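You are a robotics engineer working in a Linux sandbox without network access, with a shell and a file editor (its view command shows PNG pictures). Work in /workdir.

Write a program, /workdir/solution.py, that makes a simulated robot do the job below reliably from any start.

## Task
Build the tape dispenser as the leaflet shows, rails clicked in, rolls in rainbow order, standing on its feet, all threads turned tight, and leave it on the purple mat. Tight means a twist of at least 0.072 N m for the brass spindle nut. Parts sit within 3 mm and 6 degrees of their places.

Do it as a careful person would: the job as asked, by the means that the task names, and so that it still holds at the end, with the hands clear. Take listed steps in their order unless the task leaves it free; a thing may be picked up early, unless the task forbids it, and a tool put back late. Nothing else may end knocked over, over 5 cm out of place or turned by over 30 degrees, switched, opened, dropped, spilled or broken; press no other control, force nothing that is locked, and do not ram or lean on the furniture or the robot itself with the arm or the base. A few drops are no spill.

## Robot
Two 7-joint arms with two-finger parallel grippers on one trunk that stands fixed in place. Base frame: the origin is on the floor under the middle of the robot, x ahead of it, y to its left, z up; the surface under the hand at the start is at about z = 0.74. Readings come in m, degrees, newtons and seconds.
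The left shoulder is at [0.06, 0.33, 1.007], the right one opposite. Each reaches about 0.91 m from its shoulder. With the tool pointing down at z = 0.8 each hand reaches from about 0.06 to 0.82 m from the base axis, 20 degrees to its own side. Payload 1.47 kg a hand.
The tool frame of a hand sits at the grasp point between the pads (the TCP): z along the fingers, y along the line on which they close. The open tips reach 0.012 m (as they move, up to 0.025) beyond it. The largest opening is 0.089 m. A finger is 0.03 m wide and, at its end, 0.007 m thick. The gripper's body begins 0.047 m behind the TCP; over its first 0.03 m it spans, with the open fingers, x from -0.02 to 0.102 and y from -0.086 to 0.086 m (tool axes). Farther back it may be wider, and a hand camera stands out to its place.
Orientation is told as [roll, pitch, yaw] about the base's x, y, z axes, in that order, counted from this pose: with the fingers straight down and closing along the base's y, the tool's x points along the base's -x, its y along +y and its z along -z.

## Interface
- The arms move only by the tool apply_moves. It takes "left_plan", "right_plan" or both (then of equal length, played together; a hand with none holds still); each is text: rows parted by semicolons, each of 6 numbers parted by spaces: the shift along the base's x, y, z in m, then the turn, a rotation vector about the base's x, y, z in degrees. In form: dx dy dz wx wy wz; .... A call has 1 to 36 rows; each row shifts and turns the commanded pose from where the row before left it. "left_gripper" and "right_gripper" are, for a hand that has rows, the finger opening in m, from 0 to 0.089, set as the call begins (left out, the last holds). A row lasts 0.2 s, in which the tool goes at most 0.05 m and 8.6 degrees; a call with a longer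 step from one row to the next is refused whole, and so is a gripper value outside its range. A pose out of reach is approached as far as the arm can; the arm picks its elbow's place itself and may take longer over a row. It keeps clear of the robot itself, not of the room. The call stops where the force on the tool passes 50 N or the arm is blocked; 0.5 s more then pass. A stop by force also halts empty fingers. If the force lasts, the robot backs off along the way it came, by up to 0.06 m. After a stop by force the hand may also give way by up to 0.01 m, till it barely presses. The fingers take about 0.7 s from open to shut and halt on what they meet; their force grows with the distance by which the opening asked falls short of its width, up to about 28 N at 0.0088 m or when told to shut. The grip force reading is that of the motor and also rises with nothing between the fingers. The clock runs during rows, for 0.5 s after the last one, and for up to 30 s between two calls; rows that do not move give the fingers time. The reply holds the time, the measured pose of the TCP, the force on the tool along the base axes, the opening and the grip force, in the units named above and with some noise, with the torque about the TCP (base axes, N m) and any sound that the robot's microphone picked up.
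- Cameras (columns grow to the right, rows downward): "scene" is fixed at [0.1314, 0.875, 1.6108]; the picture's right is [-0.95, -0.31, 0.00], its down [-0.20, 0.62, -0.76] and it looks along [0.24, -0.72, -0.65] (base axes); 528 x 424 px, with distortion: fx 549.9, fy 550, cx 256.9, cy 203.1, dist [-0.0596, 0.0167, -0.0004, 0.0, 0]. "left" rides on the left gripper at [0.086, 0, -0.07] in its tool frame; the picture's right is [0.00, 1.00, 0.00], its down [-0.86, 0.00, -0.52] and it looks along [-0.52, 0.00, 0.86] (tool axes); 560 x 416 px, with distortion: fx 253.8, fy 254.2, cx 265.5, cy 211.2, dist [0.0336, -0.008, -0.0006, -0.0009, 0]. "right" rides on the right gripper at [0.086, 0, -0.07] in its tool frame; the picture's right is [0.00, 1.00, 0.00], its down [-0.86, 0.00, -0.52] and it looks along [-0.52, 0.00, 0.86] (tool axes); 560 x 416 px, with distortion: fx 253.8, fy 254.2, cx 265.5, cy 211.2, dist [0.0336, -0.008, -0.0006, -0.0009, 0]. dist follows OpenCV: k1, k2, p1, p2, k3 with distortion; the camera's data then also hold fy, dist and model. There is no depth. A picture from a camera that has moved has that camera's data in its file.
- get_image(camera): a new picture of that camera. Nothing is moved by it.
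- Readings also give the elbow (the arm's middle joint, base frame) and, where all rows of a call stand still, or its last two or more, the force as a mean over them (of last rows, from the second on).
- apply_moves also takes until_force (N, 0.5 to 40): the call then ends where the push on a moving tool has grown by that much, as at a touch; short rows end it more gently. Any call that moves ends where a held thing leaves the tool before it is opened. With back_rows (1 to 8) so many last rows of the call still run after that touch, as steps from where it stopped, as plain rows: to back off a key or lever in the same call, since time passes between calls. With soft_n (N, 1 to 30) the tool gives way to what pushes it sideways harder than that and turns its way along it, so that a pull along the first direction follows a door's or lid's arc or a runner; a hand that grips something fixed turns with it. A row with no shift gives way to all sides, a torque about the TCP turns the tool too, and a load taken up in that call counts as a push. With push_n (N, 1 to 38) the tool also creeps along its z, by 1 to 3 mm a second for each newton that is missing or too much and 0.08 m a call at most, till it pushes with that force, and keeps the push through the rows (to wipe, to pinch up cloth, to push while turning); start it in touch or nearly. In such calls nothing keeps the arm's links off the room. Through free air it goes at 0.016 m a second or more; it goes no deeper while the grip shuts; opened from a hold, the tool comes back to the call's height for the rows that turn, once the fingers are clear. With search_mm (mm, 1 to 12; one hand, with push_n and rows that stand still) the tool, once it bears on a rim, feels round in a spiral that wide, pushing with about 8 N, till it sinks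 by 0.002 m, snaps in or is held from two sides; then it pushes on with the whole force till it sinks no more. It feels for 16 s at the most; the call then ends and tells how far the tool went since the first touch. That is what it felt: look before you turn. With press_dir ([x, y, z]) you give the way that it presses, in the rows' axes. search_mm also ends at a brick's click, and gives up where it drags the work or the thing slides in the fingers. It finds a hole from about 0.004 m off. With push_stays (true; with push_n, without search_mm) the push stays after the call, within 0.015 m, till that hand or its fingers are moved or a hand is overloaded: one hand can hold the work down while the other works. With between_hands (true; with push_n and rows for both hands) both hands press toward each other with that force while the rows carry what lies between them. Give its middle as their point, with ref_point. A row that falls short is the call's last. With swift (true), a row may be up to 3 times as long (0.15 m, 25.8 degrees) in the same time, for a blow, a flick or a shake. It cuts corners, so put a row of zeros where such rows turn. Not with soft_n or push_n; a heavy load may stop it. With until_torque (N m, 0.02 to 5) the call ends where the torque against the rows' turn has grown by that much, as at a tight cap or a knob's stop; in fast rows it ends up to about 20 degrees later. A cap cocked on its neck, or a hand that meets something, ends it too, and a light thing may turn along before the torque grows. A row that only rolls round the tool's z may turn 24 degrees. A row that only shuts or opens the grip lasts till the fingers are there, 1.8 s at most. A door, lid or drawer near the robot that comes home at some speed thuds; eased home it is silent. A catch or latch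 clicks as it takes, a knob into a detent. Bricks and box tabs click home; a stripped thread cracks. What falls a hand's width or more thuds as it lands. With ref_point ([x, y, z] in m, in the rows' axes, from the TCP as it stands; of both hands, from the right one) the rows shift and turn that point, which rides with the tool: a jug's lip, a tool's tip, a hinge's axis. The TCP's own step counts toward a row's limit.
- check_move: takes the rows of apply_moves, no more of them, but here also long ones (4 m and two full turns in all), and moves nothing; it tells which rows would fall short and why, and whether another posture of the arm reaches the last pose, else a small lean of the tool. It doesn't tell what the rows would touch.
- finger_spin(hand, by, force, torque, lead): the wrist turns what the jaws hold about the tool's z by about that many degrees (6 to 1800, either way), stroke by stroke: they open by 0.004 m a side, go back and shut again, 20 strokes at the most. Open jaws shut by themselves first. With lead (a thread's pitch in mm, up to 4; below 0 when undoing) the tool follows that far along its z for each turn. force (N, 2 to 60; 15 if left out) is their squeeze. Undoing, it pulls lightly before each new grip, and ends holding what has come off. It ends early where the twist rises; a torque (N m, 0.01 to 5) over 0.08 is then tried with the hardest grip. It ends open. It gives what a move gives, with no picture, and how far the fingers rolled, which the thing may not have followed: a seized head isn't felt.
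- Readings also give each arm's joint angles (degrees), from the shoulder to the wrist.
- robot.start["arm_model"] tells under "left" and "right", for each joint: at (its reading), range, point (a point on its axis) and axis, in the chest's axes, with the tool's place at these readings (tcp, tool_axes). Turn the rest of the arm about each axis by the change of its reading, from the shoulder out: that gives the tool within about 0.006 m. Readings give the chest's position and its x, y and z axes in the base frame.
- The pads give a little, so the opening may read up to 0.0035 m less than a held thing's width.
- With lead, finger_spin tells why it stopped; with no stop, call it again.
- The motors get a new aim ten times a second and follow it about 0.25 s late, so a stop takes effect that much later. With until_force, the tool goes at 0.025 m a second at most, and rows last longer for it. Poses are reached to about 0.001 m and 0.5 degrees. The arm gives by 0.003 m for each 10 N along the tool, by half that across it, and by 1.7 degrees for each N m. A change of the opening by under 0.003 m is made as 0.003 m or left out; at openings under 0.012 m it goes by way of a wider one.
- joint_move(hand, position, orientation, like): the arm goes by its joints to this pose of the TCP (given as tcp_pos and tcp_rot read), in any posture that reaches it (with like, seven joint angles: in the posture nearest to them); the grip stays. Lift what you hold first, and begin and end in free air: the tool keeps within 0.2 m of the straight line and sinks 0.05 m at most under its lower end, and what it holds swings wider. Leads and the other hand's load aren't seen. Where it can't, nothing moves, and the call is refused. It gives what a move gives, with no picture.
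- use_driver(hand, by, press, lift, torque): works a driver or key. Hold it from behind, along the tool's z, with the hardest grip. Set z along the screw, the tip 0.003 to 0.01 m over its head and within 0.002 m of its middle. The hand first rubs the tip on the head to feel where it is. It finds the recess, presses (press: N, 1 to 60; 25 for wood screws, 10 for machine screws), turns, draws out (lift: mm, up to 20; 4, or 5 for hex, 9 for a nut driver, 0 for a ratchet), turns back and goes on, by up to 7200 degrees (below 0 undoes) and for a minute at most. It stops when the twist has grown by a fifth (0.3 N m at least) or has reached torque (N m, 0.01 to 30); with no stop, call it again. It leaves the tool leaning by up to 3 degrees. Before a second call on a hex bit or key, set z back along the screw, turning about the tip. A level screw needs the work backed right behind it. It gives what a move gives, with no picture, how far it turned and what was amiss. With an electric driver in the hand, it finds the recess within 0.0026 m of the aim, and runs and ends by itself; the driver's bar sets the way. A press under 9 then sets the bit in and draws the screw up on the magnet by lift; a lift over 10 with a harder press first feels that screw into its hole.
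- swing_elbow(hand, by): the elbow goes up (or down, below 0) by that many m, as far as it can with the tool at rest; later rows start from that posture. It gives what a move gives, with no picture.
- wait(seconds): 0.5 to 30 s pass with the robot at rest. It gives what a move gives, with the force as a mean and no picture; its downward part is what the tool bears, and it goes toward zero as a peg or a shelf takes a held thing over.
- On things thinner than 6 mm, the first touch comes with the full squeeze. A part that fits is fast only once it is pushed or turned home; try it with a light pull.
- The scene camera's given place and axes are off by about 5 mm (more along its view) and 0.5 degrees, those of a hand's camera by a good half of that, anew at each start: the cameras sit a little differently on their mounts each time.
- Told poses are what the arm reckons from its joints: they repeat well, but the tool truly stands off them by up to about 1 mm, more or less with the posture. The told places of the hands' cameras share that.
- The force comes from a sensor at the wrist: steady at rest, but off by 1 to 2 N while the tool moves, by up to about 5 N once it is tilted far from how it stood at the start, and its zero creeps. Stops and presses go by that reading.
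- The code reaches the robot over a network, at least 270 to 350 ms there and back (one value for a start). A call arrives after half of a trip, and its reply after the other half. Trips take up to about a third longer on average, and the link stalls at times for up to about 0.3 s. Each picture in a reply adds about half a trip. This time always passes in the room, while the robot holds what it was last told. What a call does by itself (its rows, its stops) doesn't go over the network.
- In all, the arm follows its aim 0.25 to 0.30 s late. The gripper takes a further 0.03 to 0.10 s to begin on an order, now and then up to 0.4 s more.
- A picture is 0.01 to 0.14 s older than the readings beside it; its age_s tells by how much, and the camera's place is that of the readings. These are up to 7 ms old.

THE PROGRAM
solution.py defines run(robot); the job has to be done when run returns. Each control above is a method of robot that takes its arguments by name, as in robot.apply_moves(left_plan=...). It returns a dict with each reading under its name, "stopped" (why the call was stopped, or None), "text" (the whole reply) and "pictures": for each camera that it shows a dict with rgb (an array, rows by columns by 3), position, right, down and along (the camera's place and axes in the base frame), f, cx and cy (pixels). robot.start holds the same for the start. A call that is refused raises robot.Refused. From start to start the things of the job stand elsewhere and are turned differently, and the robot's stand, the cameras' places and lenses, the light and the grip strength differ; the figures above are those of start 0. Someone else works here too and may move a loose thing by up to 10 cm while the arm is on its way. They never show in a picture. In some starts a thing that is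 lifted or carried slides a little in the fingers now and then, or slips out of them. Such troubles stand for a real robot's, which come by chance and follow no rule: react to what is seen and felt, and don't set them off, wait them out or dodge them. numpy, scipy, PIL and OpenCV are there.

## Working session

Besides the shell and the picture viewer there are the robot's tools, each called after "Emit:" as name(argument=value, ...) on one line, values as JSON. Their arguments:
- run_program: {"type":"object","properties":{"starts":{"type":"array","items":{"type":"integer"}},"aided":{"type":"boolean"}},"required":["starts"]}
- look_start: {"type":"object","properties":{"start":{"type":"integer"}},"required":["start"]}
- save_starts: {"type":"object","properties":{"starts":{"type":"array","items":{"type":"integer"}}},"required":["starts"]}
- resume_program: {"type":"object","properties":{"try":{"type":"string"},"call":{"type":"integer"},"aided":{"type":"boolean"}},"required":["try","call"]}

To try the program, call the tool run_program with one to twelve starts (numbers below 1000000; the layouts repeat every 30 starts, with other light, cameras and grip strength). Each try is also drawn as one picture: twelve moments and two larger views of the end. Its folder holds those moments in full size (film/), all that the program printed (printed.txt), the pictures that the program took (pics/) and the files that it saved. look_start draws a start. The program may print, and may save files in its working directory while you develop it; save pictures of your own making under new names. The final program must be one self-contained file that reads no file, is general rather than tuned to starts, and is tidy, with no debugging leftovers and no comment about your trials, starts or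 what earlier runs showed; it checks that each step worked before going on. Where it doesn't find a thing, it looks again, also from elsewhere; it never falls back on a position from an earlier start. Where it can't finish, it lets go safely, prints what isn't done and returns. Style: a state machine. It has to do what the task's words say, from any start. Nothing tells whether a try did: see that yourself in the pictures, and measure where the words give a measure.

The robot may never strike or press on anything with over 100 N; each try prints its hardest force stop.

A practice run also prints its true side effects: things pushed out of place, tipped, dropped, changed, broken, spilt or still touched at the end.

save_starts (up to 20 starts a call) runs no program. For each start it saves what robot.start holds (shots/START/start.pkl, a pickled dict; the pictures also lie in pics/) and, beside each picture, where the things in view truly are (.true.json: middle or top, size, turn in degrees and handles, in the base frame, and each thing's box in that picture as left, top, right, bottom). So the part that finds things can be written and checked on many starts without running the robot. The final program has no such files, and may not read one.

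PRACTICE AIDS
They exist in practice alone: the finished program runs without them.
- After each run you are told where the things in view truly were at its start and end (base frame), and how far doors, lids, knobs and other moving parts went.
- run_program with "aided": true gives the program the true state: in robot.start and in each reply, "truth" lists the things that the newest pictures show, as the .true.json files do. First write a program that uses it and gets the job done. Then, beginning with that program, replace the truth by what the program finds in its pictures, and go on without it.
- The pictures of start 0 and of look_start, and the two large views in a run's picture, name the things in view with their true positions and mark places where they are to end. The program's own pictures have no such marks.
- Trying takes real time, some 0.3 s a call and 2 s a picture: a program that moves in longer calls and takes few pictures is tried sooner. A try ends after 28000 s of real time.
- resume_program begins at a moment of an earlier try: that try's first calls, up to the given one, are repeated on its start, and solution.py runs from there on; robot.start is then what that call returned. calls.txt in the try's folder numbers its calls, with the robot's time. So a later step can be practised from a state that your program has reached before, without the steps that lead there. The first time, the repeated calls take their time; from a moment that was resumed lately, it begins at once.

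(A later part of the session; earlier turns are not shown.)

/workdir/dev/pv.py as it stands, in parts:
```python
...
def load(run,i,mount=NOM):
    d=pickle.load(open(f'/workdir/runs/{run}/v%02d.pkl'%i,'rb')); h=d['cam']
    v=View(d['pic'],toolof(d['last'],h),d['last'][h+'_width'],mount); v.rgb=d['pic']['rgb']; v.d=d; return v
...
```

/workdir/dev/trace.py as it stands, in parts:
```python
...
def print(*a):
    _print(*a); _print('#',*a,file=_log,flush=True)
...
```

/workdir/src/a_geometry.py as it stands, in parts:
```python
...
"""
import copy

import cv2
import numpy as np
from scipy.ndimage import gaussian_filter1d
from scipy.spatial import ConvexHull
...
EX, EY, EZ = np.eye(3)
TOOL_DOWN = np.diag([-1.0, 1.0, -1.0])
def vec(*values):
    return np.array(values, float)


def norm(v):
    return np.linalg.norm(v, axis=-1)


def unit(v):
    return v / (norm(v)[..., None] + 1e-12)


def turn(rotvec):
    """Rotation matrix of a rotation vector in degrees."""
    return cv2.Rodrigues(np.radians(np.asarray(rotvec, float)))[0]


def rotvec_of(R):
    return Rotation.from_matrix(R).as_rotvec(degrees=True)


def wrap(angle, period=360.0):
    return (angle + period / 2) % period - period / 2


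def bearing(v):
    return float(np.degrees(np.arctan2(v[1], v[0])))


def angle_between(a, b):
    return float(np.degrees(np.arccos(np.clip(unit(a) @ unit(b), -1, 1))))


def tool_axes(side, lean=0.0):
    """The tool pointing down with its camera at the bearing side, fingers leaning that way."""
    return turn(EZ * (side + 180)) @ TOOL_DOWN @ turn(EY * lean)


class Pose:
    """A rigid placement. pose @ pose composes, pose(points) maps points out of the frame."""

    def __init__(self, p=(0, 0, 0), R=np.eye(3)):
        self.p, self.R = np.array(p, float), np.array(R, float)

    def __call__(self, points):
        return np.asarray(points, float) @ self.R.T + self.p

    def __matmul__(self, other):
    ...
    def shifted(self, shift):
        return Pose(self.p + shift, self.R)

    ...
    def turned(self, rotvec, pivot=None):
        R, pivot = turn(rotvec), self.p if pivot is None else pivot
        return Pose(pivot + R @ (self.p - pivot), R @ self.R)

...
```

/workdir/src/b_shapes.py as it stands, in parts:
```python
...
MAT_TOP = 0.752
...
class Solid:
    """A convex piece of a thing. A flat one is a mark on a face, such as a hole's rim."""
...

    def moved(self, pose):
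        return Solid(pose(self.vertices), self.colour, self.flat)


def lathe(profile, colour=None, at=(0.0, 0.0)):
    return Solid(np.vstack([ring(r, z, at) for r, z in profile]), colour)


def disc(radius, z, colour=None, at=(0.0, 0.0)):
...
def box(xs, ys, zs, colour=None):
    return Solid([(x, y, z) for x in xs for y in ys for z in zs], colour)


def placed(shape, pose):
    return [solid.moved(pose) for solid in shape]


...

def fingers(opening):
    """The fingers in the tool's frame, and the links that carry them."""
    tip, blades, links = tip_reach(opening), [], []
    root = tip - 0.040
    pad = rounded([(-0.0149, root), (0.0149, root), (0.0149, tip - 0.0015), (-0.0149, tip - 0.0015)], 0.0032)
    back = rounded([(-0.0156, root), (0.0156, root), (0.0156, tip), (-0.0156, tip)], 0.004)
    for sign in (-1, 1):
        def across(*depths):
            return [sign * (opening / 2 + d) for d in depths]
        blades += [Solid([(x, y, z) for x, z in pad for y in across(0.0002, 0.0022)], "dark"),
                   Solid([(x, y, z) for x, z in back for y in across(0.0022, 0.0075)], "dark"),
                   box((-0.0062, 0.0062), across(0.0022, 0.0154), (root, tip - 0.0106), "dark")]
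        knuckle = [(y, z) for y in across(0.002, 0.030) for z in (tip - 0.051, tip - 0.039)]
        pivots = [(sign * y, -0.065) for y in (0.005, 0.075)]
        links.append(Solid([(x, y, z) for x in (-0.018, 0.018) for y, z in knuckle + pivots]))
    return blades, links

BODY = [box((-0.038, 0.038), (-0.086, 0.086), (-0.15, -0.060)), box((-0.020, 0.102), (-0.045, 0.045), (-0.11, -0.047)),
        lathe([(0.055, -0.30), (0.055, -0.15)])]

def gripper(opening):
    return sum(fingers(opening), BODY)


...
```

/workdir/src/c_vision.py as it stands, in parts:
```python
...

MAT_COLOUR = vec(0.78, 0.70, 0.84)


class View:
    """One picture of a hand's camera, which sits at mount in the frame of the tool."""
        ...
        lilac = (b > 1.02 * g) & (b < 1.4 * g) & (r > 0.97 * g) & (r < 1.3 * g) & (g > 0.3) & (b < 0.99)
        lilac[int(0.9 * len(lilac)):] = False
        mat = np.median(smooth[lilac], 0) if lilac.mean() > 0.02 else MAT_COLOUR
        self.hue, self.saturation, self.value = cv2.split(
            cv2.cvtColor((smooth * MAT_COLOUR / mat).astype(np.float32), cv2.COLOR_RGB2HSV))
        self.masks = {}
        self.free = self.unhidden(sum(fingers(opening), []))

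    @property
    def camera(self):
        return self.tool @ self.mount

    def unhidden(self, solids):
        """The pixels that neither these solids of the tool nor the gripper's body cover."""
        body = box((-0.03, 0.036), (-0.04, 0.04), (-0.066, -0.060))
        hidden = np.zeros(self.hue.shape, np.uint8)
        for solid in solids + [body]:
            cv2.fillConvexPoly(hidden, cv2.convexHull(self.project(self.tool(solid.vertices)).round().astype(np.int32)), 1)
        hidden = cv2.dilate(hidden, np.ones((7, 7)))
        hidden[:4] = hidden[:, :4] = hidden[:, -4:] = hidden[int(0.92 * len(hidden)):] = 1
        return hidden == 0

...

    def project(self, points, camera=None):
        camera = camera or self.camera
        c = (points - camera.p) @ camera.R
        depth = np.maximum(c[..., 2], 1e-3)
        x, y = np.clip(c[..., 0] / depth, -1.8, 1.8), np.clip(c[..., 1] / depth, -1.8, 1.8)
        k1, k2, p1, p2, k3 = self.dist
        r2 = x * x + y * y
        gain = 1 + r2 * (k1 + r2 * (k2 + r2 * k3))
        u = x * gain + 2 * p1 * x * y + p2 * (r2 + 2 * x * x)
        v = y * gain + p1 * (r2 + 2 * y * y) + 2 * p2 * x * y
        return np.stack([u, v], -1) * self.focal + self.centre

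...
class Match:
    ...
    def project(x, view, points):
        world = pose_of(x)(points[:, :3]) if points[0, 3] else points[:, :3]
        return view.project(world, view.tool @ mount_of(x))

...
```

View /tmp/a.png

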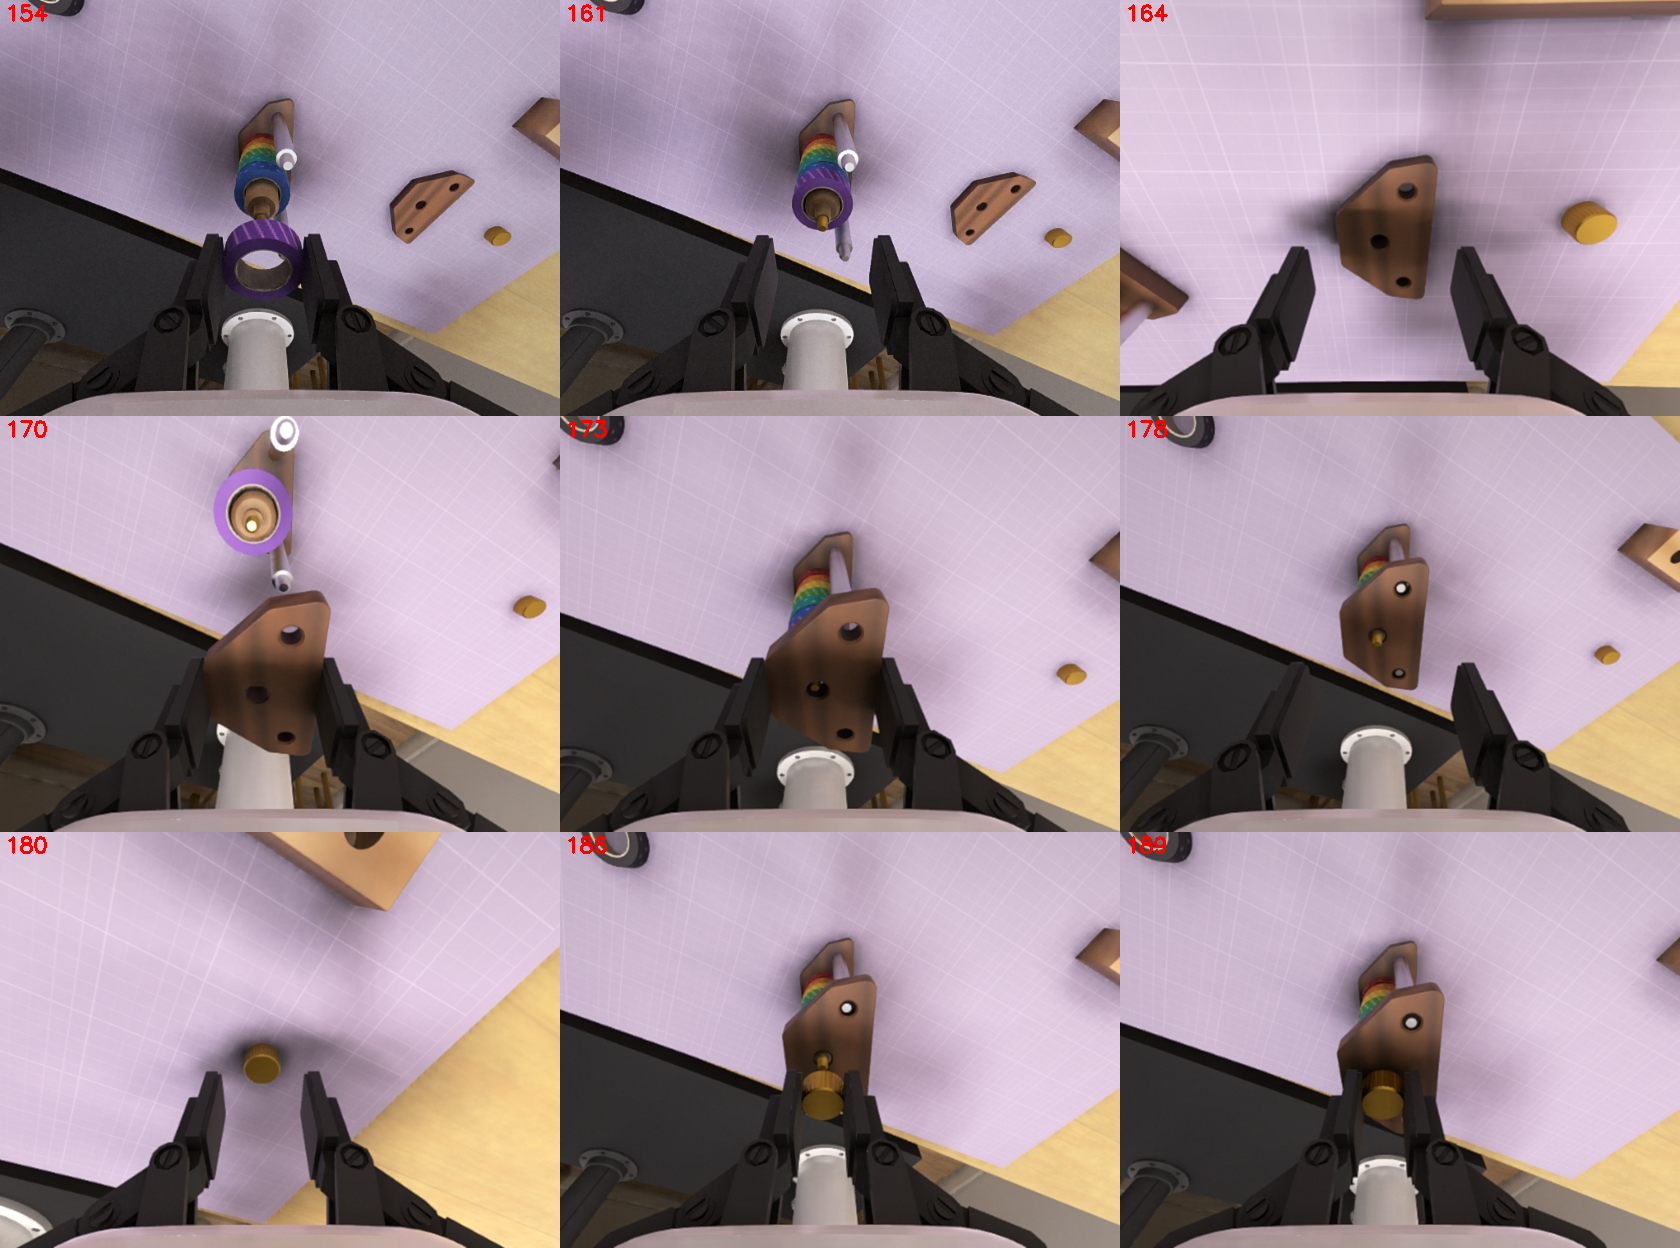

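```bash
cd /workdir && mkdir -p old && cp -r src old/src_v1 && python - <<'E'
import re
p='/workdir/src/a_geometry.py'; s=open(p).read()
s=s.replace("import copy\n\n","import copy\nimport enum\nimport functools\n\n")
s=s.replace('''class Pose:
''','''def swing_of(R):
    """The shortest turn that leans a tool from straight down to these axes."""
    return unit(np.cross(-EZ, R[:, 2])) * angle_between(-EZ, R[:, 2])


def side_of(R):
    """The bearing of the tool's camera once the tool is swung back to straight down."""
    return bearing(turn(-swing_of(R)) @ R[:, 0])


class Pose:
''')
s=s.replace('''    @property
    def axis(self):''','''    def backed(self, distance):
        return self.shifted(-distance * self.axis)

    @property
    def axis(self):''')
open(p,'w').write(s)
p='/workdir/src/b_shapes.py'; s=open(p).read()
s=s.replace('''    def moved(self, pose):
        return Solid(pose(self.vertices), self.colour, self.flat)
''','''    def moved(self, pose):
        solid = copy.copy(self)
        solid.vertices = pose(self.vertices)
        if not self.flat:
            normals = self.planes[:, :3] @ pose.R.T
            solid.planes = np.c_[normals, self.planes[:, 3] - normals @ pose.p]
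        return solid
''')
s=s.replace('''def fingers(opening):''','''@functools.lru_cache(maxsize=64)
def fingers(opening):''')
s=s.replace('''    return blades, links

BODY''','''    return blades, links


BODY''')
open(p,'w').write(s)
p='/workdir/src/c_vision.py'; s=open(p).read()
old=s[s.index("    def unhidden(self, solids):"):s.index("    def project(self, points")]
new='''    def covered(self, solids):
        """The pixels that these solids cover, with a margin."""
        hidden = np.zeros(self.hue.shape, np.uint8)
        for solid in solids:
            cv2.fillConvexPoly(hidden, cv2.convexHull(self.project(solid.vertices).round().astype(np.int32)), 1)
        return cv2.dilate(hidden, np.ones((7, 7))) > 0

    def unhidden(self, solids):
        """The pixels that neither these solids of the tool nor the gripper's body cover."""
        hidden = self.covered(placed(solids + [PALM], self.tool))
        hidden[:4] = hidden[:, :4] = hidden[:, -4:] = hidden[int(0.92 * len(hidden)):] = True
        return ~hidden

    def without(self, solids):
        """The same view with the pixels left out that these solids cover."""
        view = copy.copy(self)
        view.free = self.free & ~self.covered(solids)
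        return view

'''
s=s.replace(old,new)
s=s.replace("MAT_COLOUR = vec(0.78, 0.70, 0.84)\n","MAT_COLOUR = vec(0.78, 0.70, 0.84)\nPALM = box((-0.03, 0.036), (-0.04, 0.04), (-0.066, -0.060))\n")
open(p,'w').write(s)
E
cat > src/e_arm.py <<'E'
# --------------------------------------------------------------------------------- arms

CAMERA_MOUNT = Pose((0.086, 0, -0.07), turn(EY * -31.1) @ turn(EZ * 90))


class Setback(Exception):
    """A step did not work and has to be tried again."""


class Kinematics:
    """One arm's chain of joints, from the model that the robot tells."""

    def __init__(self, model, chest):
        self.at, self.limits = np.array(model["at"]), np.array(model["range"])
        self.points, self.axes = chest(model["point"]), unit(np.array(model["axis"])) @ chest.R.T
        self.tool = chest @ Pose(model["tcp"], Rotation.from_matrix(np.array(model["tool_axes"]).T).as_matrix())
        self.shoulder = self.points[0]
        self.sense = np.sign(self.axes[0, 2])

    def forward(self, angles):
        link, points, axes = Pose(), [], []
        for axis, point, change in zip(self.axes, self.points, angles - self.at):
            points.append(link(point))
            axes.append(link.R @ axis)
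            link = link @ Pose().turned(axis * change, point)
        return link @ self.tool, np.array(points), np.array(axes)

    def heading(self, pose):
        return bearing(pose.p - self.shoulder)

    def approach(self, angles, pose):
        """Move all joints but the third toward a pose. Gives the angles and whether they got there."""
        angles, free = angles.copy(), [0, 1, 3, 4, 5, 6]
        for _ in range(25):
            tool, points, axes = self.forward(angles)
            error = np.r_[pose.p - tool.p, 0.3 * np.radians(rotvec_of(pose.R @ tool.R.T))]
            if norm(error) < 5e-4:
                return angles, True
            J = np.hstack([np.cross(axes, tool.p - points), 0.3 * axes])[free].T
            step = np.degrees(np.linalg.solve(J.T @ J + 1e-4 * np.eye(6), J.T @ error))
            angles[free] += step * min(1.0, 25 / np.abs(step).max())
        return angles, False

    def solve(self, pose):
        """Joint angles for a pose with the elbow straight up, or None where that is not easy to reach."""
        heading, swing = self.heading(pose), swing_of(pose.R)
        angles = vec(self.sense * heading, 10, 0, 120, 0, 50, -self.sense * wrap(side_of(pose.R) - heading))
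        wrist = pose.backed(0.25).p
        for share in np.linspace(1, 0, 1 + int(norm(swing) // 15))[:-1]:
            angles, _ = self.approach(angles, pose.turned(-swing * share, (pose.p + wrist) / 2))
        angles, there = self.approach(angles, pose)
        inside = (angles > self.limits[:, 0] + 12) & (angles < self.limits[:, 1] - 12)
        high = self.forward(angles)[1][5, 2] > MAT_TOP + 0.09
        return angles if there and inside.all() and high and angles[3] > 48 else None


class Link:
    """The line to the robot. It keeps the latest readings and the sounds heard."""

    def __init__(self, robot):
        self.robot, self.readings, self.sounds = robot, robot.start, ""

    def call(self, control, **arguments):
        try:
            self.readings = getattr(self.robot, control)(**arguments)
        except self.robot.Refused as refusal:
            raise Setback(f"the robot refused a move: {refusal}")
        self.sounds += " ".join(line for line in self.readings["text"].splitlines() if line.startswith("heard"))
        return self.readings["stopped"]


class Arm:
    """One arm. target is its commanded pose; load is the part that it holds, at grip in the tool's frame."""

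    def __init__(self, link, hand):
        self.link, self.hand, start = link, hand, link.robot.start
        chest = Pose(start["chest position"], np.array(start["chest axes"]).T)
        self.kinematics = Kinematics(start["arm_model"][hand], chest)
        self.rest = Pose(self.kinematics.shoulder * (1, 1.4, 0) + (0.27, 0, 1.0), tool_axes(0))
        self.mount, self.tuned = CAMERA_MOUNT, False
        self.load = self.grip = None
        self.bracing = False
        self.target = self.pose

    def reading(self, name):
        return np.array(self.link.readings[f"{self.hand}_{name}"])

    @property
    def pose(self):
        return Pose(self.reading("tcp_pos"),
                    Rotation.from_euler("xyz", self.reading("tcp_rot"), degrees=True).as_matrix() @ TOOL_DOWN)

    @property
    def width(self):
        return float(self.reading("width"))

    @property
    def held(self):
        """Where the load is."""
        return self.pose @ self.grip

    def solids(self, opening=0.0):
        """The gripper and its load, in the tool's frame."""
        return gripper(round(max(self.width, opening), 3)) + (placed(self.load.shape, self.grip) if self.load else [])

    def reaches(self, *poses):
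        return all(self.kinematics.solve(pose) is not None for pose in poses)

    def distance(self, point):
        return norm((point - self.kinematics.shoulder)[:2])

    def view(self, picture):
        return View(picture, self.pose, self.width, self.mount)

    def look(self):
        return self.view(self.link.robot.get_image(camera=self.hand)["pictures"][self.hand])

    def play(self, poses, opening=None, **options):
        """Command one row for each pose. Gives why the rows were stopped, or None."""
        if opening is not None:
            options[f"{self.hand}_gripper"] = float(opening)
        for first in range(0, len(poses), 36):
            chain = [self.target] + poses[first:first + 36]
            rows = [np.r_[b.p - a.p, rotvec_of(b.R @ a.R.T)] for a, b in zip(chain, chain[1:])]
            plan = ";".join(" ".join(f"{value:.6f}" for value in row) for row in rows)
            stopped = self.link.call("apply_moves", **{f"{self.hand}_plan": plan}, **options)
            self.target = chain[-1]
            if stopped:
                way, off = unit(chain[-1].p - chain[0].p), self.pose.p - chain[-1].p
                on_line = norm(off - way * (way @ off)) < 0.003 and "measured one" not in stopped
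                on_line &= norm(rotvec_of(self.pose.R @ chain[-1].R.T)) < 1.5
                self.target = chain[-1].shifted(way * (way @ off)) if on_line else self.pose
            self.check_load(stopped)
            if stopped:
                return stopped
        return None

    def check_load(self, stopped):
        if self.load and self.width < self.load.width - 0.004:
            part, self.load = self.load, None
            part.lose(self.pose @ self.grip)
            raise Setback(f"the {part.name} slipped out of the fingers")

    def go(self, *goals, step=0.03, opening=None, still=1, **options):
        """Go straight through the goals, by at most step in a row."""
        poses = [self.target]
        for goal in goals:
            last = poses[-1]
            shift, rotation = goal.p - last.p, rotvec_of(goal.R @ last.R.T)
            count = int(max(np.ceil(norm(shift) / step - 1e-3), np.ceil(norm(rotation) / 8.3 - 1e-3)))
            poses += [last.turned(rotation * t).shifted(shift * t) for t in np.linspace(0, 1, count + 1)[1:]]
        return self.play(poses[1:] + poses[-1:] * still, opening, **options)

    def feel(self, goal, force, step=0.002):
        """Go slowly to the goal. Tells whether the tool met something on the way."""
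        return self.go(goal, step=step, still=0, until_force=force) is not None

    def aim(self, goal, point):
        """Bring a point that rides with the tool closely to where the goal puts it."""
        self.go(goal, step=0.015)
        for _ in range(2):
            miss = (goal(point) - self.pose(point)) * (1, 1, 0)
            if norm(miss) > 0.0008:
                self.target = self.target.shifted(-0.6 * miss)
                self.go(goal)

    def roll(self, angle, step, **options):
        """Roll about the tool's own axis; above 0 is clockwise seen from behind."""
        angles = np.linspace(0, angle, int(np.ceil(abs(angle) / step)) + 1)[1:]
        return self.play([self.target @ Pose(R=turn(EZ * a)) for a in angles], **options)

    def set_jaws(self, opening):
        self.play([self.target] * 4, opening)

    def jump(self, pose):
        """Go by the joints, which also brings the elbow up."""
        angles = Rotation.from_matrix(pose.R @ TOOL_DOWN).as_euler("xyz", degrees=True)
        self.link.call("joint_move", hand=self.hand, position=pose.p.tolist(), orientation=angles.tolist(),
                       like=self.kinematics.solve(pose).tolist())
        self.target = pose

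    def line(self, goal, step):
        """Poses from here to the goal, rolling the way that keeps the wrist within its range."""
        ends = []
        for pose in (self.target, goal):
            heading = self.kinematics.heading(pose)
            ends.append(np.r_[pose.p, swing_of(pose.R), heading + wrap(side_of(pose.R) - heading)])
        change = ends[1] - ends[0]
        count = int(max(1, np.ceil(norm(change[:3]) / step), np.ceil(norm(change[3:]) / 8)))
        return [Pose(v[:3], turn(v[3:6]) @ tool_axes(v[6])) for v in np.linspace(*ends, count + 1)]
E
cat > /tmp/k.py <<'E'
exec(open('/workdir/dev/pv.py').read())
d=pickle.load(open('shots/0/start.pkl','rb'))
class R: start=d
link=Link(R)
for hand,h in (('left',-55),('right',25)):
 L=Arm(link,hand); K=L.kinematics
 print(hand,K.sense)
 for dist in (0.35,0.45,0.55,0.62,0.66,0.7):
  p=K.shoulder*(1,1,0)+turn(EZ*h)@EX*dist+EZ*0.83
  for name,side,lean,back in (('vert',100,0,0),('vert',-150,0,0.1),('brace',120,-62,0),('brace',120,-62,0.07),('brace',140,-62,0),('brace',140,-62,0.07),('stand',-70,80,0),('stand',-70,80,0.08),('stand',-70,-10,0)):
    t=time.time(); q=K.solve(Pose(p,tool_axes(h+side,lean)).backed(back))
    print(dist,name,side,lean,back,None if q is None else np.round(q),'%.0f ms'%((time.time()-t)*1e3))
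 break
E
python /tmp/k.py
```

```text
left -1.0
0.35 vert 100 0 0 [ 55.  -9.   0. 152.   0.  37. 100.] 2 ms
0.35 vert -150 0 0.1 [  55.  -21.    0.  144.    0.   57. -150.] 1 ms
0.35 brace 120 -62 0 [ 23.   4.   0. 154.  77.  65.  24.] 5 ms
0.35 brace 120 -62 0.07 [ 10.  -2.   0. 153.  63.  73.  29.] 5 ms
0.35 brace 140 -62 0 [ 28.  -6.   0. 166. 101.  56.  22.] 5 ms
0.35 brace 140 -62 0.07 None 5 ms
0.35 stand -70 80 0 None 6 ms
0.35 stand -70 80 0.08 [   3.   24.    0.  135.   57.   91. -163.] 6 ms
0.35 stand -70 -10 0 [ 59.  -6.   0. 148. -13.  43. -55.] 1 ms
0.45 vert 100 0 0 [ 55.   8.   0. 132.   0.  40. 100.] 1 ms
0.45 vert -150 0 0.1 [  55.   -1.    0.  125.    0.   56. -150.] 1 ms
0.45 brace 120 -62 0 [ 31.  16.   0. 138.  82.  62.  30.] 5 ms
0.45 brace 120 -62 0.07 [ 21.  10.   0. 138.  71.  68.  34.] 5 ms
0.45 brace 140 -62 0 [ 37.   8.   0. 148. 108.  52.  26.] 5 ms
0.45 brace 140 -62 0.07 [ 26.  -3.   0. 155.  94.  56.  32.] 5 ms
0.45 stand -70 80 0 [  24.   32.    0.  126.   76.   85. -158.] 5 ms
0.45 stand -70 80 0.08 [  13.   32.    0.  122.   66.   90. -156.] 5 ms
0.45 stand -70 -10 0 [ 59.  11.   0. 128. -13.  46. -57.] 1 ms
0.55 vert 100 0 0 [ 55.  25.   0. 108.   0.  47. 100.] 1 ms
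0.55 vert -150 0 0.1 [  55.   17.    0.  101.    0.   62. -150.] 1 ms
0.55 brace 120 -62 0 [ 36.  28.   0. 119.  82.  61.  38.] 4 ms
0.55 brace 120 -62 0.07 [ 28.  22.   0. 121.  75.  66.  41.] 4 ms
0.55 brace 140 -62 0 [ 42.  21.   0. 129. 108.  48.  32.] 5 ms
0.55 brace 140 -62 0.07 [ 34.  11.   0. 137.  99.  51.  36.] 5 ms
0.55 stand -70 80 0 [  30.   42.    0.  107.   80.   84. -149.] 5 ms
0.55 stand -70 80 0.08 [  21.   42.    0.  104.   72.   90. -147.] 5 ms
0.55 stand -70 -10 0 [ 58.  27.   0. 104. -11.  54. -60.] 1 ms
0.62 vert 100 0 0 [ 55.  37.   0.  88.   0.  55. 100.] 1 ms
0.62 vert -150 0 0.1 [  55.   31.    0.   80.    0.   68. -150.] 1 ms
0.62 brace 120 -62 0 [ 39.  37.   0. 103.  81.  60.  45.] 5 ms
0.62 brace 120 -62 0.07 [ 32.  32.   0. 107.  75.  65.  47.] 4 ms
0.62 brace 140 -62 0 [ 44.  30.   0. 115. 105.  45.  39.] 5 ms
0.62 brace 140 -62 0.07 [ 38.  20.   0. 124.  99.  49.  41.] 5 ms
0.62 stand -70 80 0 [  33.   51.    0.   90.   82.   84. -141.] 5 ms
0.62 stand -70 80 0.08 [  24.   51.    0.   88.   75.   89. -140.] 5 ms
0.62 stand -70 -10 0 [ 58.  40.   0.  82. -10.  62. -62.] 1 ms
0.66 vert 100 0 0 [ 55.  46.   0.  73.   0.  61. 100.] 1 ms
0.66 vert -150 0 0.1 [  55.   41.    0.   64.    0.   75. -150.] 2 ms
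0.66 brace 120 -62 0 [40. 43.  0. 93. 79. 60. 50.] 4 ms
0.66 brace 120 -62 0.07 [33. 37.  0. 97. 74. 65. 51.] 4 ms
0.66 brace 140 -62 0 [ 45.  36.   0. 106. 103.  44.  43.] 5 ms
0.66 brace 140 -62 0.07 [ 39.  26.   0. 116.  98.  48.  44.] 5 ms
0.66 stand -70 80 0 [  34.   57.    0.   79.   82.   83. -136.] 5 ms
0.66 stand -70 80 0.08 [  26.   57.    0.   78.   77.   89. -135.] 5 ms
0.66 stand -70 -10 0 [ 58.  50.   0.  66. -10.  69. -63.] 1 ms
0.7 vert 100 0 0 [ 55.  57.   0.  53.   0.  70. 100.] 1 ms
0.7 vert -150 0 0.1 None 2 ms
0.7 brace 120 -62 0 [41. 50.  0. 82. 77. 61. 55.] 4 ms
0.7 brace 120 -62 0.07 [34. 44.  0. 87. 73. 65. 55.] 4 ms
0.7 brace 140 -62 0 [ 46.  41.   0.  96. 100.  43.  49.] 5 ms
0.7 brace 140 -62 0.07 [ 41.  32.   0. 107.  96.  46.  48.] 5 ms
0.7 stand -70 80 0 [  35.   65.    0.   65.   83.   83. -130.] 5 ms
0.7 stand -70 80 0.08 [  28.   64.    0.   64.   78.   89. -129.] 5 ms
0.7 stand -70 -10 0 None 2 ms
```

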